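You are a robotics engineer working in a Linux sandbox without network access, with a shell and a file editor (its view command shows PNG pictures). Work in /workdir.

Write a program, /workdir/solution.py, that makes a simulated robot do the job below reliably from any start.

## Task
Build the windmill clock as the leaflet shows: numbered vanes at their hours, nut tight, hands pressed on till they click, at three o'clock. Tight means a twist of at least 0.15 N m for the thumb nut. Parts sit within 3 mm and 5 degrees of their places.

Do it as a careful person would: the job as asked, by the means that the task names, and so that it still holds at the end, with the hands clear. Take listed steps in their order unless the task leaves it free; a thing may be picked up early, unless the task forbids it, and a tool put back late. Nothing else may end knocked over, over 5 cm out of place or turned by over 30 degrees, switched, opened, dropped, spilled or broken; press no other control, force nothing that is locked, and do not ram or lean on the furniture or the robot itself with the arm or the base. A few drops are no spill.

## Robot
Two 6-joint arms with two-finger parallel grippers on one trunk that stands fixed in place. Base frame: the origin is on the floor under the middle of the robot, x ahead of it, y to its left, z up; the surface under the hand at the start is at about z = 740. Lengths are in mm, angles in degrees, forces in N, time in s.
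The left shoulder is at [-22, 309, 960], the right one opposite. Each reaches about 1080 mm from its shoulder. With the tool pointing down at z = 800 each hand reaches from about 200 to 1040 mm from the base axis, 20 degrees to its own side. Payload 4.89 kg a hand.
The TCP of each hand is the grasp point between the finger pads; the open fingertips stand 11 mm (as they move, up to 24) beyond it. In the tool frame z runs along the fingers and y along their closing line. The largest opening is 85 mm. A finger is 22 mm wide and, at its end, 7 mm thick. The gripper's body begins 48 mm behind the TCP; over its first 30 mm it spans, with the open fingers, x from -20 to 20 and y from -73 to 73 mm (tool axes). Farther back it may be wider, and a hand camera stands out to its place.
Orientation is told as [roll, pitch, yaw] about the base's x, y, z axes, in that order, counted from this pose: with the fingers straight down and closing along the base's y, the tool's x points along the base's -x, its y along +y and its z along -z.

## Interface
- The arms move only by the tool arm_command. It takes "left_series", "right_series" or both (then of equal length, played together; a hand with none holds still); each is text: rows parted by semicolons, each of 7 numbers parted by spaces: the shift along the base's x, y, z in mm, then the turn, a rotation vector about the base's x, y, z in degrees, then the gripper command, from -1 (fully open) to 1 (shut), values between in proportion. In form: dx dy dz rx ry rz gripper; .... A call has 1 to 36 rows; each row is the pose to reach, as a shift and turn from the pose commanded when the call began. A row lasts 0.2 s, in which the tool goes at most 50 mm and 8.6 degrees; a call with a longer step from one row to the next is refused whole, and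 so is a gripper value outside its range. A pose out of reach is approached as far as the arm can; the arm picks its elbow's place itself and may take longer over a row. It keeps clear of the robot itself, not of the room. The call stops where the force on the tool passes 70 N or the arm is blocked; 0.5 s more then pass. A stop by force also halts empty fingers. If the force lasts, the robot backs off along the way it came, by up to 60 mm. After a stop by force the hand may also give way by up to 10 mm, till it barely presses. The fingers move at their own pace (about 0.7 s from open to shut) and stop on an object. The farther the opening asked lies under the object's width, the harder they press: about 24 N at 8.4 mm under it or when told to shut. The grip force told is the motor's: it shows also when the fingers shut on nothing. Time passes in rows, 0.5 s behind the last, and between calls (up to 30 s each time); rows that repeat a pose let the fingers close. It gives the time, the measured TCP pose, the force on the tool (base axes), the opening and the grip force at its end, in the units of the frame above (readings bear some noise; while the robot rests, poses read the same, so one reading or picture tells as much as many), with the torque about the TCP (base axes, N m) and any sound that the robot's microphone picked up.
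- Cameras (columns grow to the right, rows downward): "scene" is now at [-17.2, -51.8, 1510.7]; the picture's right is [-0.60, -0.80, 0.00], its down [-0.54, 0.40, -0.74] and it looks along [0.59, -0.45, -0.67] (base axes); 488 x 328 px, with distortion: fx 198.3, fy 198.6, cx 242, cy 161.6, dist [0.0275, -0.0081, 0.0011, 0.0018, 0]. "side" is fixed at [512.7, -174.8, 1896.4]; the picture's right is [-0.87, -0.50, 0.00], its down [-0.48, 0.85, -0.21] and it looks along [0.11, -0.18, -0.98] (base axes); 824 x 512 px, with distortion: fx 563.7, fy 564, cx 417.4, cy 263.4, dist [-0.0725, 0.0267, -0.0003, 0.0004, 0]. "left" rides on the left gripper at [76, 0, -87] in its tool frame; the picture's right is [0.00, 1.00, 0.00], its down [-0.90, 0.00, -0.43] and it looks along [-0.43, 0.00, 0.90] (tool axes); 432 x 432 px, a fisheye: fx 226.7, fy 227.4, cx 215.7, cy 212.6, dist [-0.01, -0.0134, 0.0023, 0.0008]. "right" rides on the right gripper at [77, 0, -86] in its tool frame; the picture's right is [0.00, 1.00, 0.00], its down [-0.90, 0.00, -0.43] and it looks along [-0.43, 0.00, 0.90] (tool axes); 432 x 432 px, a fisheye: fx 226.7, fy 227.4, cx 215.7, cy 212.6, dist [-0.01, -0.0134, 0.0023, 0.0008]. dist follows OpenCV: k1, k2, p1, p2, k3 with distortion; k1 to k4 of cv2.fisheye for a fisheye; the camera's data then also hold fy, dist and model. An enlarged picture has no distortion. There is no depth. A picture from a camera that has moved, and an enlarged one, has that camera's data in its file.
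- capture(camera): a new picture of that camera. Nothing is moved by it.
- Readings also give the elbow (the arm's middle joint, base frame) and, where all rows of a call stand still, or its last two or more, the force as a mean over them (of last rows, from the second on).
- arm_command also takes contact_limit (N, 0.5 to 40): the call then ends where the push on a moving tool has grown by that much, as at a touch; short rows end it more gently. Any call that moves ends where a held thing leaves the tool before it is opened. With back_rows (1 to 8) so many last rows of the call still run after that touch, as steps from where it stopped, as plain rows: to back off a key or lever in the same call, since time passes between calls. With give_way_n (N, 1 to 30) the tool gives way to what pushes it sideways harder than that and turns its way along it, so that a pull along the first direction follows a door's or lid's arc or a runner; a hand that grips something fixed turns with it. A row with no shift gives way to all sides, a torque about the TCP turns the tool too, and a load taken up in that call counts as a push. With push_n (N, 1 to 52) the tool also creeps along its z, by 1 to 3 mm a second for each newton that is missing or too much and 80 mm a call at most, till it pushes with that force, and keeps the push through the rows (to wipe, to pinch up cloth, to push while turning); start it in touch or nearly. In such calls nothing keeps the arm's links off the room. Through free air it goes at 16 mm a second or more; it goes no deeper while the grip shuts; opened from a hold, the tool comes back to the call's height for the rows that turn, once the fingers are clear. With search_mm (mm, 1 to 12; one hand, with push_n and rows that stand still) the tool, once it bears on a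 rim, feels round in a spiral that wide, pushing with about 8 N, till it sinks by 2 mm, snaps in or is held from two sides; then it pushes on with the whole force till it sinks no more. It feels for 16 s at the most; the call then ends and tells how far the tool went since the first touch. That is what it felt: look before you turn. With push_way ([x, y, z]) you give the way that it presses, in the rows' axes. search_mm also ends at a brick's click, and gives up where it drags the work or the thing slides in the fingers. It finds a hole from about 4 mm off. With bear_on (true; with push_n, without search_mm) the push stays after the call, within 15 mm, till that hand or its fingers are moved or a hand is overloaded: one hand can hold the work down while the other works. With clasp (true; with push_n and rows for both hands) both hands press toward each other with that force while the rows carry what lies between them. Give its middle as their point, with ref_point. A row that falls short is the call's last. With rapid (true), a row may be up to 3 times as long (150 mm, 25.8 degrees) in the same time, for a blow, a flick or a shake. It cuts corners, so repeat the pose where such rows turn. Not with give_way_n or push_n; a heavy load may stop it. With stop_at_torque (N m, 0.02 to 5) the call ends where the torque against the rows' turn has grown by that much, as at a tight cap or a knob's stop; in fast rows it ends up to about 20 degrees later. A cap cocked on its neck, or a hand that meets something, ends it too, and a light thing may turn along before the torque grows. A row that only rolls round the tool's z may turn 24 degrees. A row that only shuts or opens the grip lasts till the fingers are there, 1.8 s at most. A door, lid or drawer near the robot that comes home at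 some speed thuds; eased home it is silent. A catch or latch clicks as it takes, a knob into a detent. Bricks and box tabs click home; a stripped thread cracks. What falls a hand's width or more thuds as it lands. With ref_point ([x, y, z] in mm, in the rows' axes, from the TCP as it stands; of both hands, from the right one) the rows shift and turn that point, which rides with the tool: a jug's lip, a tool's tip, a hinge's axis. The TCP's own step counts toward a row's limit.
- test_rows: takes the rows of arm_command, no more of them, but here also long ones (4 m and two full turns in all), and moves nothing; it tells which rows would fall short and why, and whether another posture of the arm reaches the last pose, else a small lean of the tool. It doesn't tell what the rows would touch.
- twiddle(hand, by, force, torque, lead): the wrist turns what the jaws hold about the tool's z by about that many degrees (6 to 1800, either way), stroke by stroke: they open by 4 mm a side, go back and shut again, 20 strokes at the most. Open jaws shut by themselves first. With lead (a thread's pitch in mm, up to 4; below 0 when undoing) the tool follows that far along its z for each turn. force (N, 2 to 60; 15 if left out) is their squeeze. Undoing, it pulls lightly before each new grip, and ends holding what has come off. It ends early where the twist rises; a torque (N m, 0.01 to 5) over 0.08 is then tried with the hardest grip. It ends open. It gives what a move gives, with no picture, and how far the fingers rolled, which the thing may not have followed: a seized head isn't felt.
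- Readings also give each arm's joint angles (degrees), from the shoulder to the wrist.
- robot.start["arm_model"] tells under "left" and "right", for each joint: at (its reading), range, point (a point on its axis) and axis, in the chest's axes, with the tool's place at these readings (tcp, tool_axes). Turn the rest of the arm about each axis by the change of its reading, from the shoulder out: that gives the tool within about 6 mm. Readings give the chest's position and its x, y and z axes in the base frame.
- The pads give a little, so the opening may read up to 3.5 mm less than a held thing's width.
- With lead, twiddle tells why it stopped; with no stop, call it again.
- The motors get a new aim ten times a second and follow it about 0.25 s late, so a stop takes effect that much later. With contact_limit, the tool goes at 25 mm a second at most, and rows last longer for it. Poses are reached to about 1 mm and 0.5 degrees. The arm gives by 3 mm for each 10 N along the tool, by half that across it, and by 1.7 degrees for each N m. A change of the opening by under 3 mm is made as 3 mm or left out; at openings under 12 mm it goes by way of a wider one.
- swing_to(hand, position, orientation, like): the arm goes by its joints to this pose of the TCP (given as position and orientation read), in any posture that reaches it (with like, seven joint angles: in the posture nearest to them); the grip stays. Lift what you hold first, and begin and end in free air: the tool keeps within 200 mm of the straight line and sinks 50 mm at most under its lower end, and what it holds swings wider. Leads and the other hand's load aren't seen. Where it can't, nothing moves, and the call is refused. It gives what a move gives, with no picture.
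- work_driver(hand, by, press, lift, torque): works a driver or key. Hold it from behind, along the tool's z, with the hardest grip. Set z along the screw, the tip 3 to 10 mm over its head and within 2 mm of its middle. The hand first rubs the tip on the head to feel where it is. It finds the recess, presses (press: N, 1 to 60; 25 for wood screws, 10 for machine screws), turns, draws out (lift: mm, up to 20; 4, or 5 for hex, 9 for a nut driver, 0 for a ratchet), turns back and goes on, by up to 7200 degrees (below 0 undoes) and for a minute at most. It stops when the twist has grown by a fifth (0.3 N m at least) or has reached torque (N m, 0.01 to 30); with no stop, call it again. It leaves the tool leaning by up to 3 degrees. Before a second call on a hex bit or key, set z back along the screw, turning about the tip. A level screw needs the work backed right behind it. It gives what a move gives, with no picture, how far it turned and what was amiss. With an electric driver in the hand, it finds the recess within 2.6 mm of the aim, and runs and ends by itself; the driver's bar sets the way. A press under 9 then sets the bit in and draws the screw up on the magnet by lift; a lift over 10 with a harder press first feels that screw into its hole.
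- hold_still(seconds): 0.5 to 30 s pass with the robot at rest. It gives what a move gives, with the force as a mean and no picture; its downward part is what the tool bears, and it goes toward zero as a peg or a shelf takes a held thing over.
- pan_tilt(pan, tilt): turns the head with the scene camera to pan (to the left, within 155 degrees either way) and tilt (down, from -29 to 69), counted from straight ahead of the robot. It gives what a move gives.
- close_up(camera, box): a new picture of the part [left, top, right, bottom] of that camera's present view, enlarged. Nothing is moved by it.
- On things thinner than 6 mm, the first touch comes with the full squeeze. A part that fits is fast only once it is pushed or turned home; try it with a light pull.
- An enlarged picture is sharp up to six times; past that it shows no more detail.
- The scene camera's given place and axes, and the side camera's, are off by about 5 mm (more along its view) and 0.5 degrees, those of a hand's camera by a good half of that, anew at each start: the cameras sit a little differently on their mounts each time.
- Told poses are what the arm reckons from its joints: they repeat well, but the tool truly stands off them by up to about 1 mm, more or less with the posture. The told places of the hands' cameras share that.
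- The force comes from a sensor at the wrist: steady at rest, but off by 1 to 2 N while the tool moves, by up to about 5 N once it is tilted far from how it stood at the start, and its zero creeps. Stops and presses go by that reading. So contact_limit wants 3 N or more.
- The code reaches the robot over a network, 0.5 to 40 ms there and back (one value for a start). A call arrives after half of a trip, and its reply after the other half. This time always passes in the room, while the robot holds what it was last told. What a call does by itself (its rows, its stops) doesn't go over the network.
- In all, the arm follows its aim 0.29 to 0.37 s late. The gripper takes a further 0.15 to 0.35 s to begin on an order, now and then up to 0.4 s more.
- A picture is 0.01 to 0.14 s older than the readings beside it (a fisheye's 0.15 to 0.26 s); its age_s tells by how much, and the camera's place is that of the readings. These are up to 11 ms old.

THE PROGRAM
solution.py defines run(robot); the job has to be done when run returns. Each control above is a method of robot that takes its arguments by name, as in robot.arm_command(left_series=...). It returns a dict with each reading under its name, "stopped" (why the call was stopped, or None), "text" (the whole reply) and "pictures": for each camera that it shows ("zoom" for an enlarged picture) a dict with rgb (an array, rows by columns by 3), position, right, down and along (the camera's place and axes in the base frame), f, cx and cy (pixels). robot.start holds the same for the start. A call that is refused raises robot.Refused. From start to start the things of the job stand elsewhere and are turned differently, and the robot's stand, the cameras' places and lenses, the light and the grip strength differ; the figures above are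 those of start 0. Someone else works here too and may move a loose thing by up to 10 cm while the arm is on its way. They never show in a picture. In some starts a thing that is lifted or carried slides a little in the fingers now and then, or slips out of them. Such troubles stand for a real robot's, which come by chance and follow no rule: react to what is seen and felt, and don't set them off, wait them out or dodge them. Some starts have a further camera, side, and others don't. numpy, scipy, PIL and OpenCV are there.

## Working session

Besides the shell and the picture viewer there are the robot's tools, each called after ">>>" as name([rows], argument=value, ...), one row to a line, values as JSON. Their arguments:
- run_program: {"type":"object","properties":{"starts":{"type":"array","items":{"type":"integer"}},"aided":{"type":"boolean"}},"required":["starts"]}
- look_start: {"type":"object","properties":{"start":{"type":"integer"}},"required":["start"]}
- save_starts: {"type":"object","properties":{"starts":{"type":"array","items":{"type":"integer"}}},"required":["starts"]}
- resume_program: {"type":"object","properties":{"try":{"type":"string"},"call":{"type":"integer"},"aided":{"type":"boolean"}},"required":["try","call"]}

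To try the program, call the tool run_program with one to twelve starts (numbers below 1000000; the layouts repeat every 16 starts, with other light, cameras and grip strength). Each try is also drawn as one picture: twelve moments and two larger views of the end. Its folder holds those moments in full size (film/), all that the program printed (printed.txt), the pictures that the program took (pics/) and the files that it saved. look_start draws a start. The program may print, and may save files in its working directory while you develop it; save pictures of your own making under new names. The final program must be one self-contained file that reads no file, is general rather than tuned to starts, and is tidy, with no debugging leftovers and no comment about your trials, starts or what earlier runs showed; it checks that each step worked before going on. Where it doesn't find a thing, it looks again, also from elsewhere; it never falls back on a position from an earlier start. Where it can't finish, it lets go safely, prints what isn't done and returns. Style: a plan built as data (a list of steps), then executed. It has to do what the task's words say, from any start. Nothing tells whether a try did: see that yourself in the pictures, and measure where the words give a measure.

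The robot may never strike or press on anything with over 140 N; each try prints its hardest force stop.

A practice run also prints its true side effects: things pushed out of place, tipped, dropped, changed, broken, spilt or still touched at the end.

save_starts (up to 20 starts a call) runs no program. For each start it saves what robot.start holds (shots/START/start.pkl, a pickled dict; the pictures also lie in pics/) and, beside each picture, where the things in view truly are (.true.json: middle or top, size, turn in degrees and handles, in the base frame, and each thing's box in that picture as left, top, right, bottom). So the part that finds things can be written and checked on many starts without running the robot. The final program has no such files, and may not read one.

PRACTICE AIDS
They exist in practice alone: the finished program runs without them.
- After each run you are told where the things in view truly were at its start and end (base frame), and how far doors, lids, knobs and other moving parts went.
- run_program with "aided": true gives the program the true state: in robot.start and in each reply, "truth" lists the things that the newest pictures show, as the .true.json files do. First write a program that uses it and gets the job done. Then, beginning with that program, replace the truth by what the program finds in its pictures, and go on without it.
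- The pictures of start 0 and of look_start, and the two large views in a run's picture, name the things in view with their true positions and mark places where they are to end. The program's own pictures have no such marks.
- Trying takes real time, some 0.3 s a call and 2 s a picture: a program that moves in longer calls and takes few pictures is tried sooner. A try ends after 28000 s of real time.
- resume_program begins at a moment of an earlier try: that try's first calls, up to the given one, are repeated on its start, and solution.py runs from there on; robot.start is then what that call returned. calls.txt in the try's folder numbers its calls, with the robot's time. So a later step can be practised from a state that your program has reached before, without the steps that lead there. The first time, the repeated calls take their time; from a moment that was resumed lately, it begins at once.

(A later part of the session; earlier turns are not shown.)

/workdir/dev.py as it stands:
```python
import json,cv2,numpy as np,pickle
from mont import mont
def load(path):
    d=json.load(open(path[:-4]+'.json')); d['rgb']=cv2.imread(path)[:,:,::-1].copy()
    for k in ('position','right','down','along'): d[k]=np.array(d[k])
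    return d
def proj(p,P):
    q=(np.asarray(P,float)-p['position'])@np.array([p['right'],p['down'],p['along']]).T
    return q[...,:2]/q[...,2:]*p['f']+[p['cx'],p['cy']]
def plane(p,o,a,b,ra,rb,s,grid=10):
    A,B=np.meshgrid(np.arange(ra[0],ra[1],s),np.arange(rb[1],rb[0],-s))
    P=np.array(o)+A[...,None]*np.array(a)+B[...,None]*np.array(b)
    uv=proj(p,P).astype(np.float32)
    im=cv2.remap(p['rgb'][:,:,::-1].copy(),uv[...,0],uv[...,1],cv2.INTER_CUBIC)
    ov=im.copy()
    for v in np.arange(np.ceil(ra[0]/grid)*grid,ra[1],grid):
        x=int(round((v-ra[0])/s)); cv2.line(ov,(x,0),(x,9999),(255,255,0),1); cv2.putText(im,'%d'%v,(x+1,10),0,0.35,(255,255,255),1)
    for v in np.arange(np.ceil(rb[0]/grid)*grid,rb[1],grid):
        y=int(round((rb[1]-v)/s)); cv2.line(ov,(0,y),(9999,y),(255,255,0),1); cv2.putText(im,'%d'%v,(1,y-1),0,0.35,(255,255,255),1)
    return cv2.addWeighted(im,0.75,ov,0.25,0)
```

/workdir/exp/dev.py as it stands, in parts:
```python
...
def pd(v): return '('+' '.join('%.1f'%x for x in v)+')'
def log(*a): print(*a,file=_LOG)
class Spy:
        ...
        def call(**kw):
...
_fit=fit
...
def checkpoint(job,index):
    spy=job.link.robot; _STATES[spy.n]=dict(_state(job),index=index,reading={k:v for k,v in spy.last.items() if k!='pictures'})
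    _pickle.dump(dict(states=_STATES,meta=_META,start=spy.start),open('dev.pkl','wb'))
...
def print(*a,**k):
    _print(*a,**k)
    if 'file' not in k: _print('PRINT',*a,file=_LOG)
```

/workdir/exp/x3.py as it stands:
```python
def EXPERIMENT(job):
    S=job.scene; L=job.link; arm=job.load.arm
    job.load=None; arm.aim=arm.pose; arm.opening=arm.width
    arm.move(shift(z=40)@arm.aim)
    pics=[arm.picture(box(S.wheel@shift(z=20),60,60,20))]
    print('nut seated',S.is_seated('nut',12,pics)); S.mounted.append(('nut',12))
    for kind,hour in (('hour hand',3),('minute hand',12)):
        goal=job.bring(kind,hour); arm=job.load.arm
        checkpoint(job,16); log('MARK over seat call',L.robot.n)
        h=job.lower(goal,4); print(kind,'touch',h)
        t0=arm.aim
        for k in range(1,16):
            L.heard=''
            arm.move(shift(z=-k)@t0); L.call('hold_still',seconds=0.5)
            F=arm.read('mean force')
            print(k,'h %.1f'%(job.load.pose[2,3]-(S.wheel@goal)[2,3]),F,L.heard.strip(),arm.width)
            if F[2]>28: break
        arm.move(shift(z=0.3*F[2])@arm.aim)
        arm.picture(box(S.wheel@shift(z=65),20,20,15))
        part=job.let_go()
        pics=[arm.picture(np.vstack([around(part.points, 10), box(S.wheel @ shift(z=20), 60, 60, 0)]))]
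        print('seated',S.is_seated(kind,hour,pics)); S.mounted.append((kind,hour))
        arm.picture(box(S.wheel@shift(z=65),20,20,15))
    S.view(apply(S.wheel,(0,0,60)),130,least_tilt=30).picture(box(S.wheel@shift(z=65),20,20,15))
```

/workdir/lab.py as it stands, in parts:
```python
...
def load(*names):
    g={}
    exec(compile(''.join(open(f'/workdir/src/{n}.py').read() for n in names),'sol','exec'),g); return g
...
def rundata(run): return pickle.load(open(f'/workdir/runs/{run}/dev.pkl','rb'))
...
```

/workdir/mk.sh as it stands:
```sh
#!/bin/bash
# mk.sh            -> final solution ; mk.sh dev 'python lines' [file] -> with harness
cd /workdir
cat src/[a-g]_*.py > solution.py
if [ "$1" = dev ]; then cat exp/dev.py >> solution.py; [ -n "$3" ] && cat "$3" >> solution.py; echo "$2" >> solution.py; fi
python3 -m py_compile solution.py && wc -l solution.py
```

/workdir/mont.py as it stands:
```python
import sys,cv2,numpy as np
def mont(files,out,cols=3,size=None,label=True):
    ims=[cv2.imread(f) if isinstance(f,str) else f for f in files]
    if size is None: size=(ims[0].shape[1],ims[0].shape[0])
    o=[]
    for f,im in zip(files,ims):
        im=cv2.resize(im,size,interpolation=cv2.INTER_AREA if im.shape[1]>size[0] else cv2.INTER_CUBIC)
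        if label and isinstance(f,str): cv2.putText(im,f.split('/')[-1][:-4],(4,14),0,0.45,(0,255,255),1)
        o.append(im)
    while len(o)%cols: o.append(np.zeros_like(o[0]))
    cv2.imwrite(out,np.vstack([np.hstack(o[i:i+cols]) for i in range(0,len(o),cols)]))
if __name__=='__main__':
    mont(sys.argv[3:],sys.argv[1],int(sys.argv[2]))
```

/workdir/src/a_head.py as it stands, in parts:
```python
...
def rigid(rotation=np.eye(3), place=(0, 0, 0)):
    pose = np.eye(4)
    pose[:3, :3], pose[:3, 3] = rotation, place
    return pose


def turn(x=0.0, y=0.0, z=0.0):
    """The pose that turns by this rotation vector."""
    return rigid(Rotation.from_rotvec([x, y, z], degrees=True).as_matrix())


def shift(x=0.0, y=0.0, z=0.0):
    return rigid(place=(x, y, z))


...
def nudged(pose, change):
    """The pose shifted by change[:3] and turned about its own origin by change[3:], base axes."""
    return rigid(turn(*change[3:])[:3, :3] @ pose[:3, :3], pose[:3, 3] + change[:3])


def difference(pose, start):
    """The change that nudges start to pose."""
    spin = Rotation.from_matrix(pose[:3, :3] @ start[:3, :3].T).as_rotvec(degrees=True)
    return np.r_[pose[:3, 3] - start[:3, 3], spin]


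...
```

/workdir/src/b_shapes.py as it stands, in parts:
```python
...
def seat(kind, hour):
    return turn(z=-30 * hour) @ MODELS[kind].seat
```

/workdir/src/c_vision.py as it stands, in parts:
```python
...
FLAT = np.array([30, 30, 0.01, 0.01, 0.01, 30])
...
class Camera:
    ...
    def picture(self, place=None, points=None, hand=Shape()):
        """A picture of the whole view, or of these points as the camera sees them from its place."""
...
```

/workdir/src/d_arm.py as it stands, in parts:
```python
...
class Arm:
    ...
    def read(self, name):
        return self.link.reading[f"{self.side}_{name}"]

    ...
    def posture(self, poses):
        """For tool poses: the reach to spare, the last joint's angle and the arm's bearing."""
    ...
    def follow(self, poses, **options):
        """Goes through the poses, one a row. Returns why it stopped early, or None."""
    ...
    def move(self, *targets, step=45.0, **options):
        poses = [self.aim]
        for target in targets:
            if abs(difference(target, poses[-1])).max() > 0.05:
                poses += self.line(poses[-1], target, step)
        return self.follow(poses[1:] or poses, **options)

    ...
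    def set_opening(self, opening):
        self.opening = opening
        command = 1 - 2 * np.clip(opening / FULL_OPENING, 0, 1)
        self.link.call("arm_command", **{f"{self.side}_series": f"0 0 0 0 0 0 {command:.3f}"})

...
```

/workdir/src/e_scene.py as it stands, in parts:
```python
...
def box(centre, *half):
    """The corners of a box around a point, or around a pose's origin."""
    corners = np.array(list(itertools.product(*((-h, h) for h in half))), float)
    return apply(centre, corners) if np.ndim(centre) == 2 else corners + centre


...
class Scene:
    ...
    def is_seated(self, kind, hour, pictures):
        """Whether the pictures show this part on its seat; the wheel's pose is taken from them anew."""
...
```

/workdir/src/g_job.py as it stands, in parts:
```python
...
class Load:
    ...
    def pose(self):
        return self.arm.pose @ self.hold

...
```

View /workdir/runs/021_start2/film.png

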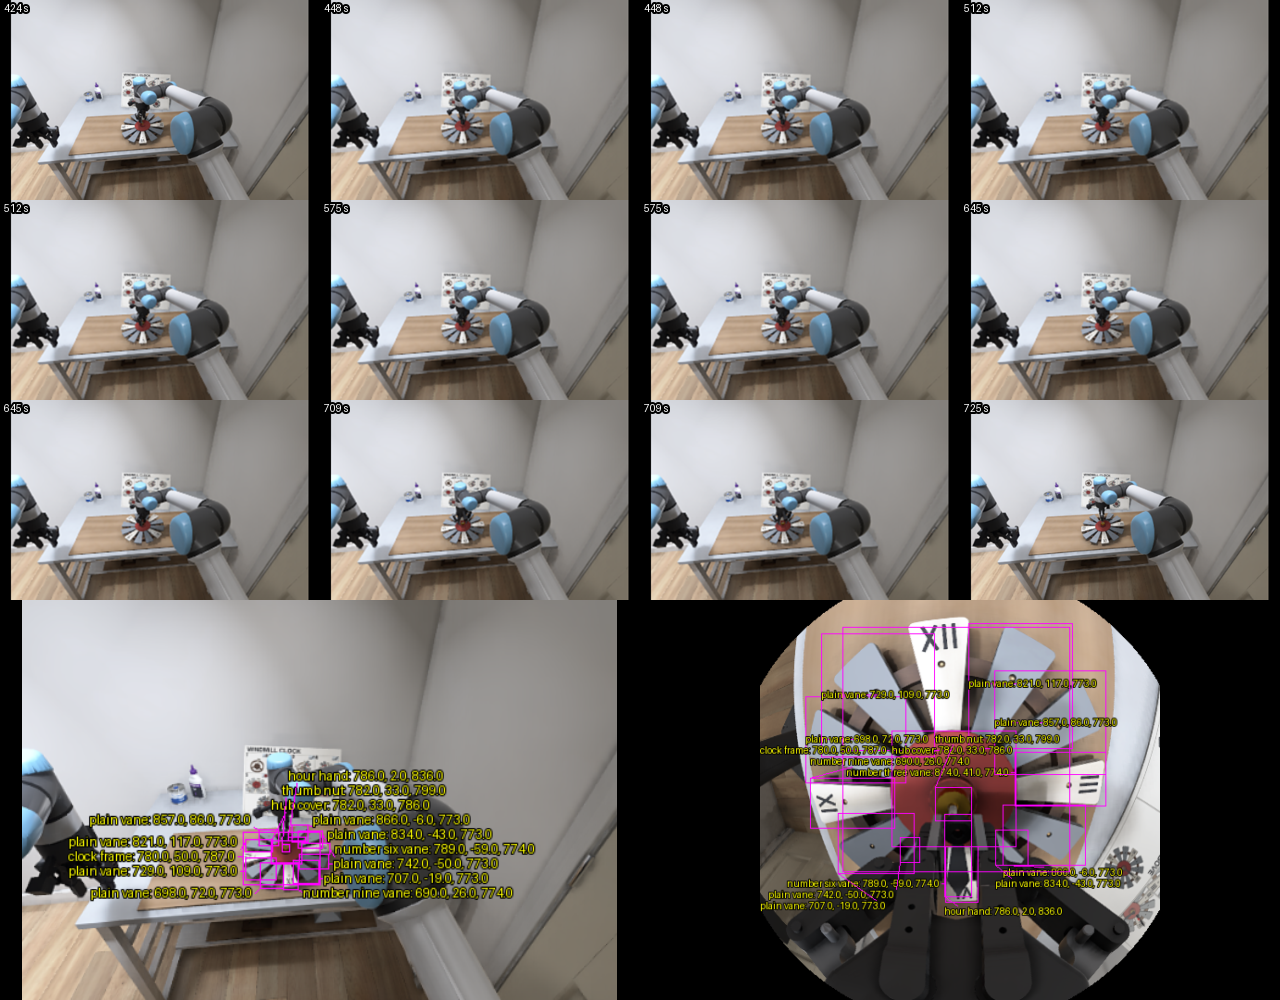

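```bash
cd /workdir && cat > exp/x4.py <<'EOF'
def EXPERIMENT(job):
    S=job.scene; L=job.link; load=job.load; arm=load.arm
    centre=arm.aim.copy(); z=centre[2,3]-0.7
    seat_z=z+0.7-(load.pose[2,3]-(S.wheel@seat('nut',12))[2,3])
    print('seat tcp z',seat_z,'now',z)
    def roll(angle,pace,sink=0,**kw):
        n=int(np.ceil(abs(angle)/pace)); s=arm.aim
        return arm.follow([shift(z=-sink*k/n)@s@turn(z=angle*k/n) for k in range(1,n+1)],**kw)
    turned=0
    for k in range(12):
        r0=arm.posture(arm.aim)[1]
        angle=30*np.floor((160-r0)/30)
        sink=min(angle/360*1.25,z-seat_z)
        arm.move(shift(*centre[:2,3],z)@rigid(arm.aim[:3,:3]))
        st=roll(angle,23 if turned+angle<1900 else 4,sink,stop_at_torque=0.1)
        done=arm.posture(arm.pose)[1]-r0; turned+=done; z-=sink
        print('stroke',k,'%.0f %.0f'%(done,turned),st and st[:30],arm.read('position'),arm.read('wrist_force'),arm.read('torque')[2],arm.width)
        if st: break
        arm.set_opening(36); roll(-300,23); arm.set_opening(0)
    checkpoint(job,14); log('MARK snug call',L.robot.n)
    def wheel():
        pics=[arm.picture(box(S.wheel@shift(z=20),110,110,0))]
        m=_fit(S.clock,S.wheel,pics,FLAT,5); return '%.2f %s'%(m.score,pd(difference(m.pose,S.wheel)))
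    print('wheel',wheel())
    if arm.posture(arm.aim)[1]>100: arm.set_opening(36); roll(-120,23); arm.set_opening(0)
    for k in range(16):
        roll(2,2); L.call('hold_still',seconds=0.5)
        print(k,arm.read('orientation')[2],arm.read('mean force'),'Mz',arm.read('torque')[2],L.heard.strip(),wheel() if k%2 else '')
        if arm.read('torque')[2]>0.45: break
    arm.set_opening(36)
    arm.move(shift(z=40)@arm.aim)
    job.load=None
    pics=[arm.picture(box(S.wheel@shift(z=20),60,60,20))]
    print('nut seated',S.is_seated('nut',12,pics)); S.mounted.append(('nut',12))
    checkpoint(job,16); log('MARK tight call',L.robot.n)
EOF
./mk.sh dev 'RESUME=("020_start2",280)' exp/x4.py
```

```text
1468 solution.py
```

>>> resume_program(try="runs/020_start2", call=280)

```text
start 2: the program ran to its end; ended at 451 s after 3 calls; force stops 0; side effects: clock nut is still touched; picture: runs/022_start2/film.png
truly, at the start (base frame, mm): plain vane middle [700.0, -180.0, 753.0], turned -90.0 degrees; plain vane middle [700.0, 250.0, 753.0], turned -90.0 degrees; number three vane middle [860.0, 316.0, 754.0], turned 90.0 degrees; plain vane middle [700.0, -312.0, 753.0], turned -90.0 degrees; plain vane middle [700.0, 316.0, 753.0], turned 90.0 degrees; number six vane middle [700.0, -246.0, 754.0], turned 90.0 degrees; plain vane middle [700.0, 448.0, 753.0], turned 90.0 degrees; plain vane middle [860.0, 250.0, 753.0], turned -90.0 degrees; number nine vane middle [700.0, 382.0, 754.0], turned -90.0 degrees; plain vane middle [860.0, 382.0, 753.0], turned -90.0 degrees; plain vane middle [970.0, 510.0, 748.0], turned -159.0 degrees; hub cover middle [844.0, -214.0, 757.0], turned -179.0 degrees; thumb nut middle [699.0, -411.0, 754.0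], turned 28.0 degrees; hour hand middle [838.0, -315.0, 754.0], turned 0.0 degrees; minute hand middle [894.0, -428.0, 745.0], turned -95.0 degrees; clock frame middle [802.0, 35.0, 787.0], turned -90.0 degrees
truly, at the end (base frame, mm): plain vane middle [865.0, -11.0, 773.0], turned -120.0 degrees; plain vane middle [738.0, -45.0, 773.0], turned 150.0 degrees; number three vane middle [784.0, -57.0, 774.0], turned 180.0 degrees; plain vane middle [830.0, 115.0, 773.0], turned -30.0 degrees; plain vane middle [705.0, -11.0, 773.0], turned 120.0 degrees; number six vane middle [692.0, 36.0, 774.0], turned 90.0 degrees; plain vane middle [705.0, 82.0, 773.0], turned 60.0 degrees; plain vane middle [831.0, -45.0, 773.0], turned -150.0 degrees; number nine vane middle [785.0, 127.0, 774.0], turned 0.0 degrees; plain vane middle [738.0, 115.0, 773.0], turned 30.0 degrees; plain vane middle [864.0, 81.0, 773.0], turned -60.0 degrees; hub cover middle [784.0, 36.0, 786.0], turned -153.0 degrees; thumb nut middle [785.0, 35.0, 806.0], turned -47.0 degrees; hour hand middle [838.0, -315.0, 754.0], turned 0.0 degrees; minute hand middle [894.0, -428.0, 745.0], turned -95.0 degrees; clock frame middle [802.0, 35.0, 787.0], turned -90.0 degrees
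seat tcp z 820.1787137892898 now 827.1999999999999
          ~~~~~~~~~~^^^^^
  File "solution.py", line 1447, in EXPERIMENT
    st=roll(angle,23 if turned+angle<1900 else 4,sink,stop_at_torque=0.1)
  File "solution.py", line 1440, in roll
    return arm.follow([shift(z=-sink*k/n)@s@turn(z=angle*k/n) for k in range(1,n+1)],**kw)
           ~~~~~~~~~~^^^^^^^^^^^^^^^^^^^^^^^^^^^^^^^^^^^^^^^^^^^^^^^^^^^^^^^^^^^^^^^^^^^^^
  File "solution.py", line 648, in follow
    stopped = self.link.call("arm_command", **{f"{self.side}_series": text}, **options)
  File "solution.py", line 697, in call
    raise Trouble(f"{control} was refused: {refusal}") from None
<run_path>.Trouble: arm_command was refused: row 1 steps farther than a row can; nothing moved

reached step 14 of 19 calls 282 t 450.8 real 48
```

```bash
cd /workdir && python3 - <<'EOF'
s=open('exp/x4.py').read()
s=s.replace("arm.move(shift(*centre[:2,3],z)@rigid(arm.aim[:3,:3]))","arm.move(shift(*centre[:2,3],z-sink*0.7)@rigid(arm.aim[:3,:3]))").replace("else 4,sink,stop","else 4,0,stop")
open('exp/x4.py','w').write(s)
EOF
./mk.sh dev 'RESUME=("020_start2",280)' exp/x4.py
```

```text
1468 solution.py
```

>>> resume_program(try="runs/020_start2", call=280)

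```text
start 2: the program ran to its end; ended at 451 s after 3 calls; force stops 0; side effects: clock nut is still touched; picture: runs/023_start2/film.png
truly, at the start (base frame, mm): plain vane middle [700.0, -180.0, 753.0], turned -90.0 degrees; plain vane middle [700.0, 250.0, 753.0], turned -90.0 degrees; number three vane middle [860.0, 316.0, 754.0], turned 90.0 degrees; plain vane middle [700.0, -312.0, 753.0], turned -90.0 degrees; plain vane middle [700.0, 316.0, 753.0], turned 90.0 degrees; number six vane middle [700.0, -246.0, 754.0], turned 90.0 degrees; plain vane middle [700.0, 448.0, 753.0], turned 90.0 degrees; plain vane middle [860.0, 250.0, 753.0], turned -90.0 degrees; number nine vane middle [700.0, 382.0, 754.0], turned -90.0 degrees; plain vane middle [860.0, 382.0, 753.0], turned -90.0 degrees; plain vane middle [970.0, 510.0, 748.0], turned -159.0 degrees; hub cover middle [844.0, -214.0, 757.0], turned -179.0 degrees; thumb nut middle [699.0, -411.0, 754.0], turned 28.0 degrees; hour hand middle [838.0, -315.0, 754.0], turned 0.0 degrees; minute hand middle [894.0, -428.0, 745.0], turned -95.0 degrees; clock frame middle [802.0, 35.0, 787.0], turned -90.0 degrees
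truly, at the end (base frame, mm): plain vane middle [865.0, -11.0, 773.0], turned -120.0 degrees; plain vane middle [738.0, -45.0, 773.0], turned 150.0 degrees; number three vane middle [784.0, -57.0, 774.0], turned 180.0 degrees; plain vane middle [830.0, 115.0, 773.0], turned -30.0 degrees; plain vane middle [705.0, -11.0, 773.0], turned 120.0 degrees; number six vane middle [692.0, 36.0, 774.0], turned 90.0 degrees; plain vane middle [705.0, 82.0, 773.0], turned 60.0 degrees; plain vane middle [831.0, -45.0, 773.0], turned -150.0 degrees; number nine vane middle [785.0, 127.0, 774.0], turned 0.0 degrees; plain vane middle [738.0, 115.0, 773.0], turned 30.0 degrees; plain vane middle [864.0, 81.0, 773.0], turned -60.0 degrees; hub cover middle [784.0, 36.0, 786.0], turned -153.0 degrees; thumb nut middle [785.0, 35.0, 806.0], turned -47.0 degrees; hour hand middle [838.0, -315.0, 754.0], turned 0.0 degrees; minute hand middle [894.0, -428.0, 745.0], turned -95.0 degrees; clock frame middle [802.0, 35.0, 787.0], turned -90.0 degrees
seat tcp z 820.1787137892898 now 827.1999999999999
             ~~~~~~~~~~^^^^^
  File "solution.py", line 1447, in EXPERIMENT
    st=roll(angle,23 if turned+angle<1900 else 4,0,stop_at_torque=0.1)
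  File "solution.py", line 1440, in roll
    return arm.follow([shift(z=-sink*k/n)@s@turn(z=angle*k/n) for k in range(1,n+1)],**kw)
           ~~~~~~~~~~^^^^^^^^^^^^^^^^^^^^^^^^^^^^^^^^^^^^^^^^^^^^^^^^^^^^^^^^^^^^^^^^^^^^^
  File "solution.py", line 648, in follow
    stopped = self.link.call("arm_command", **{f"{self.side}_series": text}, **options)
  File "solution.py", line 697, in call
    raise Trouble(f"{control} was refused: {refusal}") from None
<run_path>.Trouble: arm_command was refused: row 1 steps farther than a row can; nothing moved

reached step 14 of 19 calls 282 t 450.8 real 20
```

```bash
cd /workdir && python3 - <<'EOF'
s=open('exp/x4.py').read()
s=s.replace("arm.move(shift(*centre[:2,3],z-sink*0.7)@rigid(arm.aim[:3,:3]))","pass").replace("else 4,0,stop","else 4,sink,stop")
s=s.replace("for k in range(1,n+1)],**kw)","for k in range(1,n+1)],**kw,**({'rapid':True} if pace>8 else {}))")
s=s.replace("[shift(z=-sink*k/n)@s@turn(z=angle*k/n) for","[nudged(s,np.array([0,0,-sink,0,0,-angle])*k/n) for")
s=s.replace("centre=arm.aim.copy();","arm.move(shift(z=-0.7)@arm.aim); centre=shift(z=0.7)@arm.aim.copy();")
open('exp/x4.py','w').write(s)
EOF
./mk.sh dev 'RESUME=("020_start2",280)' exp/x4.py
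```

```text
1468 solution.py
```

>>> resume_program(try="runs/020_start2", call=280)

```text
start 2: the program ran to its end; ended at 451 s after 3 calls; force stops 0; side effects: clock nut is still touched; picture: runs/024_start2/film.png
truly, at the start (base frame, mm): plain vane middle [700.0, -180.0, 753.0], turned -90.0 degrees; plain vane middle [700.0, 250.0, 753.0], turned -90.0 degrees; number three vane middle [860.0, 316.0, 754.0], turned 90.0 degrees; plain vane middle [700.0, -312.0, 753.0], turned -90.0 degrees; plain vane middle [700.0, 316.0, 753.0], turned 90.0 degrees; number six vane middle [700.0, -246.0, 754.0], turned 90.0 degrees; plain vane middle [700.0, 448.0, 753.0], turned 90.0 degrees; plain vane middle [860.0, 250.0, 753.0], turned -90.0 degrees; number nine vane middle [700.0, 382.0, 754.0], turned -90.0 degrees; plain vane middle [860.0, 382.0, 753.0], turned -90.0 degrees; plain vane middle [970.0, 510.0, 748.0], turned -159.0 degrees; hub cover middle [844.0, -214.0, 757.0], turned -179.0 degrees; thumb nut middle [699.0, -411.0, 754.0], turned 28.0 degrees; hour hand middle [838.0, -315.0, 754.0], turned 0.0 degrees; minute hand middle [894.0, -428.0, 745.0], turned -95.0 degrees; clock frame middle [802.0, 35.0, 787.0], turned -90.0 degrees
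truly, at the end (base frame, mm): plain vane middle [865.0, -12.0, 773.0], turned -120.0 degrees; plain vane middle [739.0, -45.0, 773.0], turned 150.0 degrees; number three vane middle [785.0, -57.0, 774.0], turned 180.0 degrees; plain vane middle [831.0, 114.0, 773.0], turned -30.0 degrees; plain vane middle [705.0, -11.0, 773.0], turned 120.0 degrees; number six vane middle [693.0, 35.0, 774.0], turned 90.0 degrees; plain vane middle [706.0, 81.0, 773.0], turned 60.0 degrees; plain vane middle [831.0, -45.0, 773.0], turned -150.0 degrees; number nine vane middle [786.0, 127.0, 774.0], turned 0.0 degrees; plain vane middle [740.0, 114.0, 773.0], turned 30.0 degrees; plain vane middle [865.0, 81.0, 773.0], turned -60.0 degrees; hub cover middle [785.0, 35.0, 786.0], turned -153.0 degrees; thumb nut middle [786.0, 35.0, 806.0], turned -47.0 degrees; hour hand middle [838.0, -315.0, 754.0], turned 0.0 degrees; minute hand middle [894.0, -428.0, 745.0], turned -95.0 degrees; clock frame middle [803.0, 34.0, 787.0], turned -90.0 degrees
seat tcp z 820.3787137892897 now 827.1999999999999
,23 if turned+angle<1900 else 4,sink,stop_at_torque=0.1)
  File "solution.py", line 1440, in roll
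    return arm.follow([nudged(s,np.array([0,0,-sink,0,0,-angle])*k/n) for k in range(1,n+1)],**kw,**({'rapid':True} if pace>8 else {}))
           ~~~~~~~~~~^^^^^^^^^^^^^^^^^^^^^^^^^^^^^^^^^^^^^^^^^^^^^^^^^^^^^^^^^^^^^^^^^^^^^^^^^^^^^^^^^^^^^^^^^^^^^^^^^^^^^^^^^^^^^^^^^^
  File "solution.py", line 648, in follow
    stopped = self.link.call("arm_command", **{f"{self.side}_series": text}, **options)
  File "solution.py", line 697, in call
    raise Trouble(f"{control} was refused: {refusal}") from None
<run_path>.Trouble: arm_command was refused: row 1 steps farther than a row can; nothing moved

reached step 14 of 19 calls 282 t 450.8 real 21
```

```bash
cd /workdir && head -5 runs/024_start2/log.txt | cut -c1-260; head -5 runs/023_start2/log.txt | cut -c1-260; tail -3 runs/024_start2/calls.txt; python3 - <<'EOF'
from lab import *
D=rundata('020_start2'); r=D['states'][280]['reading']; print(r['right_joint angles'], r['right_orientation']); print(r['stopped'])
EOF
```

```text
#281 t449/14 arm_ r EXPERIMENT<run  (784.6 34.2 827.7) (0.3 -0.1 -75.2) w 26.0 F (-0.2 0.7 3.8) Mz -0.01  
PRINT seat tcp z 820.3787137892897 now 827.1999999999999
#282 t451/21 arm_ r roll<EXPERIMENT {'stop_at_torque': 0.1, 'rapid': True} (784.7 34.4 827.4) (0.2 -0.1 -152.3) w 26.0 F (-3.1 2.7 3.3) Mz 0.02  
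REFUSED arm_command roll<EXPERIMENT row 1 steps farther than a row can; nothing moved
PRINT ,23 if turned+angle<1900 else 4,sink,stop_at_torque=0.1)
PRINT seat tcp z 820.1787137892898 now 827.1999999999999
#281 t449/13 arm_ r EXPERIMENT<run  (784.6 34.2 827.7) (0.3 -0.1 -75.2) w 26.0 F (-0.3 0.5 3.5) Mz -0.01  
#282 t451/21 arm_ r roll<EXPERIMENT {'stop_at_torque': 0.1} (783.7 34.9 827.5) (0.1 0.1 -152.2) w 26.0 F (-3.2 2.9 3.2) Mz 0.03  
REFUSED arm_command roll<EXPERIMENT row 1 steps farther than a row can; nothing moved
PRINT              ~~~~~~~~~~^^^^^
280 448.4 s arm_command
281 449.4 s arm_command
282 450.8 s arm_command
[23.1, 59.4, 0.0, 46.4, 106.1, 90.1, 98.4] [0.3, -0.1, -75.2]
stopped in row 14 (right hand): the force on the tool changed by as much as was asked; the commanded pose now lies on the row's line, as far along as the tool got
```

```bash
cd /workdir && python3 - <<'EOF'
s=open('exp/x4.py').read()
s=s.replace("r0=arm.posture(arm.aim)[1]","r0=-arm.posture(arm.aim)[1]").replace("done=arm.posture(arm.pose)[1]-r0","done=-arm.posture(arm.pose)[1]-r0").replace("if arm.posture(arm.aim)[1]>100","if -arm.posture(arm.aim)[1]>100")
open('exp/x4.py','w').write(s)
EOF
./mk.sh dev 'RESUME=("020_start2",280)' exp/x4.py
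```

```text
1468 solution.py
```

>>> resume_program(try="runs/020_start2", call=280)

```text
start 2: the program ran to its end; ended at 593 s after 101 calls; force stops 0; side effects: none; picture: runs/025_start2/film.png
truly, at the start (base frame, mm): plain vane middle [700.0, -180.0, 753.0], turned -90.0 degrees; plain vane middle [700.0, 250.0, 753.0], turned -90.0 degrees; number three vane middle [860.0, 316.0, 754.0], turned 90.0 degrees; plain vane middle [700.0, -312.0, 753.0], turned -90.0 degrees; plain vane middle [700.0, 316.0, 753.0], turned 90.0 degrees; number six vane middle [700.0, -246.0, 754.0], turned 90.0 degrees; plain vane middle [700.0, 448.0, 753.0], turned 90.0 degrees; plain vane middle [860.0, 250.0, 753.0], turned -90.0 degrees; number nine vane middle [700.0, 382.0, 754.0], turned -90.0 degrees; plain vane middle [860.0, 382.0, 753.0], turned -90.0 degrees; plain vane middle [970.0, 510.0, 748.0], turned -159.0 degrees; hub cover middle [844.0, -214.0, 757.0], turned -179.0 degrees; thumb nut middle [699.0, -411.0, 754.0], turned 28.0 degrees; hour hand middle [838.0, -315.0, 754.0], turned 0.0 degrees; minute hand middle [894.0, -428.0, 745.0], turned -95.0 degrees; clock frame middle [802.0, 35.0, 787.0], turned -90.0 degrees
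truly, at the end (base frame, mm): plain vane middle [855.0, -25.0, 773.0], turned -129.0 degrees; plain vane middle [726.0, -37.0, 773.0], turned 140.0 degrees; number three vane middle [769.0, -57.0, 774.0], turned 170.0 degrees; plain vane middle [843.0, 104.0, 773.0], turned -40.0 degrees; plain vane middle [698.0, 2.0, 773.0], turned 110.0 degrees; number six vane middle [694.0, 50.0, 774.0], turned 80.0 degrees; plain vane middle [714.0, 93.0, 773.0], turned 50.0 degrees; plain vane middle [816.0, -53.0, 773.0], turned -159.0 degrees; number nine vane middle [801.0, 124.0, 774.0], turned -10.0 degrees; plain vane middle [752.0, 120.0, 773.0], turned 21.0 degrees; plain vane middle [871.0, 66.0, 773.0], turned -69.0 degrees; hub cover middle [784.0, 34.0, 786.0], turned -163.0 degrees; thumb nut middle [785.0, 34.0, 799.0], turned -2.0 degrees; hour hand middle [838.0, -315.0, 754.0], turned 0.0 degrees; minute hand middle [894.0, -428.0, 745.0], turned -95.0 degrees; clock frame middle [801.0, 31.0, 787.0], turned -100.0 degrees
seat tcp z 820.3787137892897 now 827.1999999999999
stroke 0 60 60 None [784.0, 34.7, 827.5] [-4.3, -0.2, 3.5] 0.01 26.0
stroke 1 300 361 None [784.8, 34.8, 825.9] [-0.2, 0.9, 0.9] -0.02 26.0
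stroke 2 300 661 None [784.9, 34.8, 824.9] [-0.5, -0.1, 1.1] 0.01 26.0
stroke 3 300 961 None [784.5, 34.8, 823.9] [-0.2, -0.1, 1.1] -0.01 26.0
stroke 4 300 1262 None [784.8, 34.7, 822.6] [-0.4, 0.0, 0.8] 0.01 26.0
stroke 5 300 1562 None [785.1, 34.3, 821.7] [0.2, 0.1, 0.6] -0.05 26.0
stroke 6 300 1863 None [784.6, 34.2, 820.2] [-0.9, 0.6, 0.6] -0.02 26.0
stroke 7 300 2163 None [785.0, 34.6, 820.0] [-0.4, 0.3, 0.6] 0.04 26.0
stroke 8 2 2164 stopped in row 2 (right hand): [784.7, 34.5, 820.3] [-0.4, 0.1, 0.7] -0.14 26.0
wheel 0.77 (0.0 -1.2 -0.0 0.0 0.0 -0.3)
0 161.3 [-0.51, -0.25, 0.77] Mz 0.04  
1 159.4 [-0.42, -0.06, 0.39] Mz 0.04  0.76 (-0.1 -0.8 0.0 -0.0 -0.0 -0.4)
2 157.5 [-0.38, 0.08, 0.51] Mz 0.06  
3 155.5 [-0.42, -0.12, 0.78] Mz 0.09  0.70 (-0.1 -0.7 0.0 -0.0 -0.0 -0.4)
4 153.6 [-0.21, 0.07, 0.81] Mz 0.04  
5 151.6 [-0.26, -0.15, 0.8] Mz 0.1  0.69 (-0.1 -0.8 0.0 -0.0 -0.0 -0.4)
6 149.7 [-0.48, -0.2, 0.87] Mz 0.15  
7 147.6 [-0.85, -0.34, 0.88] Mz 0.11  0.69 (-0.4 -1.0 0.0 -0.0 -0.0 -0.7)
8 145.5 [-0.99, -0.16, 0.82] Mz 0.06  
9 143.7 [-0.69, -0.15, 0.85] Mz 0.09  0.71 (-0.5 -1.1 0.0 -0.0 -0.0 -1.5)
10 141.5 [-0.68, -0.25, 0.65] Mz 0.12  
11 139.4 [0.02, -0.81, 0.67] Mz 0.07  0.55 (-0.1 -1.3 0.0 -0.0 -0.0 -3.7)
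12 137.5 [-1.29, 0.18, 1.03] Mz 0.12  
13 135.5 [-0.97, -0.56, 0.91] Mz 0.03  0.27 (-0.7 -1.3 0.0 0.0 -0.0 2.7)
14 133.7 [-1.02, -0.05, 0.98] Mz 0.09  
15 131.4 [-0.62, -0.62, 0.89] Mz 0.05  0.30 (-0.7 -1.2 0.0 -0.0 -0.0 0.9)
nut seated False
reached step 14 of 19 calls 381 t 592.9 real 569
```

```bash
cd /workdir && grep -n "MARK" runs/025_start2/log.txt; sed -n 1,50p runs/025_start2/log.txt | grep -v PRINT | cut -c1-200 | tail -14; cat > exp/x5.py <<'EOF'
def EXPERIMENT(job):
    S=job.scene; L=job.link; load=job.load; arm=load.arm
    def roll(angle,pace,sink=0,**kw):
        n=int(np.ceil(abs(angle)/pace)); s=arm.aim
        return arm.follow([nudged(s,np.array([0,0,-sink,0,0,-angle])*k/n) for k in range(1,n+1)],**kw,**({'rapid':True} if pace>8 else {}))
    def wheel():
        pics=[arm.picture(box(S.wheel@shift(z=20),110,110,0))]
        m=_fit(S.clock,S.wheel,pics,FLAT,5); return '%.2f %s'%(m.score,pd(difference(m.pose,S.wheel)))
    def mz():
        v=[]
        for _ in range(3): L.call('hold_still',seconds=0.5); v.append(arm.read('torque')[2])
        return v
    arm.set_opening(36); arm.move(shift(z=1.5)@arm.aim); print('zero',mz(),arm.read('position')); arm.set_opening(0); print('shut',mz(),arm.read('position'),arm.read('grasp_force'))
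    arm.move(shift(z=-5.5)@arm.aim,step=2); print('pressed',mz(),arm.read('position'),arm.read('mean force'))
    for k in range(16):
        roll(3,3); v=mz()
        print(k,arm.read('position'),arm.read('orientation')[2],arm.read('mean force'),'Mz',v,L.heard.strip(),wheel() if k%2 else '')
        if np.mean(v)>0.36: break
    arm.set_opening(36)
    arm.move(shift(z=40)@arm.aim)
    job.load=None
    pics=[arm.picture(box(S.wheel@shift(z=20),60,60,20))]
    print('nut seated',S.is_seated('nut',12,pics)); S.mounted.append(('nut',12))
    checkpoint(job,16); log('MARK tight call',L.robot.n)
EOF
```

```text
66:MARK snug call 335
114:MARK tight call 381
#310 t499/145 arm_ r set_opening<EXPERIMENT  (784.8 34.7 822.6) (0.4 -0.2 -135.5) w 36.1 F (-0.5 0.1 0.7) Mz -0.01  
#311 t501/148 arm_ r roll<EXPERIMENT {'rapid': True} (784.6 34.6 823.1) (0.3 0.0 14.6) w 36.1 F (-0.5 0.4 0.4) Mz -0.01  
#312 t503/150 arm_ r roll<EXPERIMENT {'rapid': True} (785.2 34.9 822.6) (0.3 -0.1 164.7) w 36.1 F (-0.4 0.2 0.9) Mz -0.02  
#313 t505/155 arm_ r set_opening<EXPERIMENT  (785.3 34.3 822.7) (0.3 -0.1 164.6) w 26.0 F (-0.4 0.7 0.9) Mz -0.02  
#314 t507/170 arm_ r roll<EXPERIMENT {'stop_at_torque': 0.1, 'rapid': True} (784.2 34.5 822.4) (0.3 -0.1 14.7) w 26.0 F (-0.6 0.6 0.8) Mz 0.01  
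#315 t509/182 arm_ r roll<EXPERIMENT {'stop_at_torque': 0.1, 'rapid': True} (784.9 34.4 821.8) (0.2 0.0 -113.9) w 26.0 F (-0.2 0.6 0.8) Mz 0.01  
#316 t510/187 arm_ r roll<EXPERIMENT {'stop_at_torque': 0.1, 'rapid': True} (785.1 34.3 821.7) (0.2 0.0 -135.5) w 26.0 F (0.2 0.1 0.6) Mz -0.05  
#317 t512/192 arm_ r set_opening<EXPERIMENT  (785.1 34.3 821.7) (0.2 0.0 -135.5) w 36.1 F (-0.3 0.2 0.5) Mz -0.03  
#318 t514/194 arm_ r roll<EXPERIMENT {'rapid': True} (785.1 34.3 821.8) (0.4 -0.2 14.8) w 36.1 F (-0.1 0.1 0.4) Mz -0.01  
#319 t516/197 arm_ r roll<EXPERIMENT {'rapid': True} (784.7 34.6 821.2) (0.4 -0.2 164.6) w 36.1 F (-0.3 0.1 0.5) Mz -0.04  
#320 t517/203 arm_ r set_opening<EXPERIMENT  (784.8 34.3 821.3) (0.5 -0.2 164.6) w 26.0 F (-0.5 -0.7 0.7) Mz -0.03  
#321 t519/216 arm_ r roll<EXPERIMENT {'stop_at_torque': 0.1, 'rapid': True} (785.0 34.1 820.8) (0.4 0.0 14.6) w 26.0 F (-0.3 -0.1 0.6) Mz 0.0  
#322 t521/229 arm_ r roll<EXPERIMENT {'stop_at_torque': 0.1, 'rapid': True} (784.6 34.1 820.3) (0.4 0.0 -113.9) w 26.0 F (-0.5 0.3 0.6) Mz 0.0  
#323 t522/235 arm_ r roll<EXPERIMENT {'stop_at_torque': 0.1, 'rapid': True} (784.6 34.2 820.2) (0.4 0.0 -135.6) w 26.0 F (-0.9 0.6 0.6) Mz -0.02  
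```

```bash
cd /workdir && sed -n 55,66p runs/025_start2/log.txt | cut -c1-220; ./mk.sh dev 'RESUME=("025_start2",335)' exp/x5.py
```

```text
#327 t529/251 arm_ r set_opening<EXPERIMENT  (785.1 34.4 820.9) (0.2 -0.1 164.6) w 26.0 F (-0.4 -0.1 0.7) Mz -0.01  
#328 t537/298 arm_ r roll<EXPERIMENT {'stop_at_torque': 0.1} (784.9 34.2 820.4) (0.3 -0.2 20.5) w 26.0 F (-0.5 -0.1 0.7) Mz 0.01  
#329 t545/345 arm_ r roll<EXPERIMENT {'stop_at_torque': 0.1} (784.9 34.6 820.0) (0.3 -0.1 -123.4) w 26.0 F (-0.4 -0.1 0.8) Mz -0.01  
#330 t546/353 arm_ r roll<EXPERIMENT {'stop_at_torque': 0.1} (785.0 34.6 820.0) (0.3 -0.1 -135.2) w 26.0 F (-0.4 0.3 0.6) Mz 0.04  
PRINT stroke 7 300 2163 None [785.0, 34.6, 820.0] [-0.4, 0.3, 0.6] 0.04 26.0
#331 t547/356 arm_ r set_opening<EXPERIMENT  (785.0 34.5 820.0) (0.3 -0.1 -135.2) w 36.1 F (-0.5 0.3 0.6) Mz -0.03  
#332 t549/358 arm_ r roll<EXPERIMENT {'rapid': True} (785.2 34.6 820.2) (0.5 -0.3 14.7) w 36.1 F (-0.6 -0.1 0.8) Mz -0.02  
#333 t552/361 arm_ r roll<EXPERIMENT {'rapid': True} (784.7 34.5 820.2) (0.3 -0.1 164.8) w 36.1 F (-0.2 -0.4 0.9) Mz -0.03  
#334 t553/365 arm_ r set_opening<EXPERIMENT  (784.7 34.5 820.3) (0.3 -0.1 164.8) w 26.0 F (-0.3 -0.0 0.9) Mz -0.03  
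#335 t554/369 arm_ r roll<EXPERIMENT {'stop_at_torque': 0.1} (784.7 34.5 820.3) (0.3 -0.1 163.0) w 26.0 F (-0.4 0.1 0.7) Mz -0.14  STOP stopped in row 2 (right hand): the torque grew by the amount asked; the commanded po
PRINT stroke 8 2 2164 stopped in row 2 (right hand): [784.7, 34.5, 820.3] [-0.4, 0.1, 0.7] -0.14 26.0
MARK snug call 335
1457 solution.py
```

>>> resume_program(try="runs/025_start2", call=335)

```text
start 2: the program ran to its end; ended at 639 s after 89 calls; force stops 0; side effects: none; picture: runs/026_start2/film.png
truly, at the start (base frame, mm): plain vane middle [700.0, -180.0, 753.0], turned -90.0 degrees; plain vane middle [700.0, 250.0, 753.0], turned -90.0 degrees; number three vane middle [860.0, 316.0, 754.0], turned 90.0 degrees; plain vane middle [700.0, -312.0, 753.0], turned -90.0 degrees; plain vane middle [700.0, 316.0, 753.0], turned 90.0 degrees; number six vane middle [700.0, -246.0, 754.0], turned 90.0 degrees; plain vane middle [700.0, 448.0, 753.0], turned 90.0 degrees; plain vane middle [860.0, 250.0, 753.0], turned -90.0 degrees; number nine vane middle [700.0, 382.0, 754.0], turned -90.0 degrees; plain vane middle [860.0, 382.0, 753.0], turned -90.0 degrees; plain vane middle [970.0, 510.0, 748.0], turned -159.0 degrees; hub cover middle [844.0, -214.0, 757.0], turned -179.0 degrees; thumb nut middle [699.0, -411.0, 754.0], turned 28.0 degrees; hour hand middle [838.0, -315.0, 754.0], turned 0.0 degrees; minute hand middle [894.0, -428.0, 745.0], turned -95.0 degrees; clock frame middle [802.0, 35.0, 787.0], turned -90.0 degrees
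truly, at the end (base frame, mm): plain vane middle [864.0, -13.0, 773.0], turned -120.0 degrees; plain vane middle [738.0, -45.0, 773.0], turned 149.0 degrees; number three vane middle [784.0, -58.0, 774.0], turned 179.0 degrees; plain vane middle [832.0, 113.0, 773.0], turned -31.0 degrees; plain vane middle [705.0, -10.0, 773.0], turned 119.0 degrees; number six vane middle [693.0, 36.0, 774.0], turned 89.0 degrees; plain vane middle [706.0, 82.0, 773.0], turned 60.0 degrees; plain vane middle [830.0, -46.0, 773.0], turned -150.0 degrees; number nine vane middle [787.0, 126.0, 774.0], turned -1.0 degrees; plain vane middle [740.0, 114.0, 773.0], turned 30.0 degrees; plain vane middle [865.0, 79.0, 773.0], turned -60.0 degrees; hub cover middle [785.0, 35.0, 786.0], turned -155.0 degrees; thumb nut middle [785.0, 34.0, 799.0], turned -4.0 degrees; hour hand middle [838.0, -315.0, 754.0], turned 0.0 degrees; minute hand middle [894.0, -428.0, 745.0], turned -95.0 degrees; clock frame middle [802.0, 34.0, 787.0], turned -91.0 degrees
zero [-0.01, -0.01, -0.01] [784.8, 34.5, 821.3]
shut [-0.02, -0.01, 0.0] [784.8, 34.5, 821.3] 42.5
pressed [0.0, 0.0, 0.0] [784.8, 34.5, 821.3] [-2.4, -1.21, 9.44]
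0 [784.8, 34.5, 821.3] 160.5 [-2.22, -1.19, 9.69] Mz [0.05, 0.01, 0.03]  
1 [784.8, 34.6, 821.3] 157.4 [-1.77, -0.73, 9.94] Mz [0.05, 0.05, 0.01]  0.70 (-0.1 -1.0 0.0 0.0 -0.0 -0.3)
2 [784.8, 34.6, 821.3] 154.4 [-1.49, -0.79, 9.71] Mz [0.09, 0.05, 0.04]  
3 [784.9, 34.6, 821.2] 151.5 [-1.43, -0.83, 9.43] Mz [0.1, 0.05, 0.03]  0.70 (0.2 -0.8 0.0 -0.0 -0.0 -0.4)
4 [784.9, 34.6, 821.1] 148.5 [-1.44, -0.95, 9.54] Mz [0.05, 0.04, 0.01]  
5 [785.1, 34.6, 821.1] 145.6 [-2.44, -1.46, 9.28] Mz [0.17, 0.1, 0.06]  0.70 (0.1 -0.7 0.0 -0.0 -0.0 -0.4)
6 [785.2, 34.6, 821.0] 142.6 [-2.43, -1.2, 8.99] Mz [0.13, 0.08, 0.05]  
7 [785.2, 34.6, 820.9] 139.6 [-1.88, -1.18, 9.37] Mz [0.21, 0.15, 0.08]  0.71 (0.2 -0.5 0.0 -0.0 -0.0 -0.4)
8 [785.2, 34.6, 820.8] 136.7 [-1.53, -0.84, 9.53] Mz [0.2, 0.13, 0.11]  
9 [785.1, 34.4, 820.4] 133.5 [0.84, -0.74, 7.01] Mz [0.24, 0.16, 0.13]  0.71 (0.3 -0.7 0.0 -0.0 -0.0 -0.4)
10 [785.1, 34.4, 820.3] 130.7 [1.16, -0.68, 7.28] Mz [0.3, 0.22, 0.19]  
11 [785.3, 34.4, 820.2] 127.8 [-2.09, -1.35, 7.64] Mz [0.33, 0.27, 0.2]  0.70 (0.2 -0.9 0.0 -0.0 -0.0 -0.6)
12 [785.2, 34.8, 819.9] 124.5 [0.75, -0.19, 6.99] Mz [0.27, 0.18, 0.16]  
13 [785.2, 34.8, 819.6] 121.8 [-1.01, -0.58, 7.29] Mz [0.22, 0.15, 0.13]  0.69 (0.3 -0.5 0.0 -0.0 -0.0 -0.7)
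14 [785.2, 34.8, 819.4] 118.3 [-0.65, -0.25, 5.7] Mz [0.16, 0.15, 0.1]  
15 [785.0, 34.7, 819.1] 115.4 [-0.88, -0.37, 5.87] Mz [0.09, 0.15, 0.05]  0.69 (0.4 -0.6 0.0 -0.0 -0.0 -0.7)
nut seated True
reached step 14 of 19 calls 424 t 638.8 real 774
```

```bash
cd /workdir && python3 - <<'EOF'
s=open('exp/x3.py').read()
a=s.index("    S=job.scene"); b=s.index("    for kind,hour")
s=s[:a]+"    S=job.scene; L=job.link; S.arms[0].aim=S.arms[0].pose\n"+s[b:]
open('exp/x3.py','w').write(s)
EOF
./mk.sh dev 'RESUME=("026_start2",424)' exp/x3.py
```

```text
1453 solution.py
```

>>> resume_program(try="runs/026_start2", call=424)

```text
start 2: the program ran to its end; ended at 697 s after 49 calls; force stops 0; side effects: none; picture: runs/027_start2/film.png
truly, at the start (base frame, mm): plain vane middle [700.0, -180.0, 753.0], turned -90.0 degrees; plain vane middle [700.0, 250.0, 753.0], turned -90.0 degrees; number three vane middle [860.0, 316.0, 754.0], turned 90.0 degrees; plain vane middle [700.0, -312.0, 753.0], turned -90.0 degrees; plain vane middle [700.0, 316.0, 753.0], turned 90.0 degrees; number six vane middle [700.0, -246.0, 754.0], turned 90.0 degrees; plain vane middle [700.0, 448.0, 753.0], turned 90.0 degrees; plain vane middle [860.0, 250.0, 753.0], turned -90.0 degrees; number nine vane middle [700.0, 382.0, 754.0], turned -90.0 degrees; plain vane middle [860.0, 382.0, 753.0], turned -90.0 degrees; plain vane middle [970.0, 510.0, 748.0], turned -159.0 degrees; hub cover middle [844.0, -214.0, 757.0], turned -179.0 degrees; thumb nut middle [699.0, -411.0, 754.0], turned 28.0 degrees; hour hand middle [838.0, -315.0, 754.0], turned 0.0 degrees; minute hand middle [894.0, -428.0, 745.0], turned -95.0 degrees; clock frame middle [802.0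, 35.0, 787.0], turned -90.0 degrees
truly, at the end (base frame, mm): plain vane middle [864.0, -13.0, 773.0], turned -120.0 degrees; plain vane middle [738.0, -45.0, 773.0], turned 149.0 degrees; number three vane middle [784.0, -57.0, 774.0], turned 179.0 degrees; plain vane middle [832.0, 113.0, 773.0], turned -31.0 degrees; plain vane middle [705.0, -10.0, 773.0], turned 119.0 degrees; number six vane middle [693.0, 36.0, 774.0], turned 89.0 degrees; plain vane middle [706.0, 82.0, 773.0], turned 60.0 degrees; plain vane middle [830.0, -46.0, 773.0], turned -150.0 degrees; number nine vane middle [787.0, 127.0, 774.0], turned -1.0 degrees; plain vane middle [740.0, 115.0, 773.0], turned 30.0 degrees; plain vane middle [865.0, 79.0, 773.0], turned -60.0 degrees; hub cover middle [785.0, 35.0, 786.0], turned -154.0 degrees; thumb nut middle [785.0, 34.0, 799.0], turned -4.0 degrees; hour hand middle [785.0, 2.0, 811.0], turned -91.0 degrees; minute hand middle [894.0, -428.0, 745.0], turned -95.0 degrees; clock frame middle [802.0, 34.0, 787.0], turned -91.0 degrees
hour hand touch 8.117281527047908
1 h 6.9 [0.16, -0.73, 0.38]  17.2
2 h 6.1 [-0.12, -0.02, 0.58]  17.2
3 h 4.8 [-0.3, -0.02, 0.7]  17.2
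4 h 4.0 [-0.14, 0.14, 0.69]  17.2
5 h 3.0 [-0.31, -0.01, 0.59]  17.2
6 h 3.0 [-0.29, -0.01, 0.61]  17.2
7 h 1.3 [-0.32, -0.16, 1.27]  17.2
8 h 1.1 [-0.26, -0.13, 2.85]  17.2
9 h 0.9 [-1.04, -0.73, 4.77]  17.2
10 h 0.9 [-1.72, -1.02, 6.82]  17.2
11 h 0.9 [-1.56, -0.92, 6.8]  17.2
12 h 0.8 [-2.04, -1.07, 8.61]  17.2
13 h 0.8 [-2.35, -1.29, 10.42]  17.2
14 h 0.8 [-2.7, -1.46, 12.21]  17.2
15 h -0.1 [-3.13, -3.6, 24.35] snap 17.2
seated True
, line 1158, in take
    part, arm, grasp, direct = self.approach(kind, hour)
                               ~~~~~~~~~~~~~^^^^^^^^^^^^
  File "solution.py", line 1150, in approach
    self.scene.travel(arm, arm.within_reach(part.pose @ grasp.tool @ shift(z=-self.STANDOFF)))
    ~~~~~~~~~~~~~~~~~^^^^^^^^^^^^^^^^^^^^^^^^^^^^^^^^^^^^^^^^^^^^^^^^^^^^^^^^^^^^^^^^^^^^^^^^^
  File "solution.py", line 754, in travel
    arm.travel(pose, self.board[2, 3] + self.TRAVEL_HEIGHT)
    ~~~~~~~~~~^^^^^^^^^^^^^^^^^^^^^^^^^^^^^^^^^^^^^^^^^^^^^
  File "solution.py", line 674, in travel
    raise Trouble(f"the {self.side} arm met something on its way")
<run_path>.Trouble: the right arm met something on its way

reached step 16 of 19 calls 473 t 696.7 real 540
```

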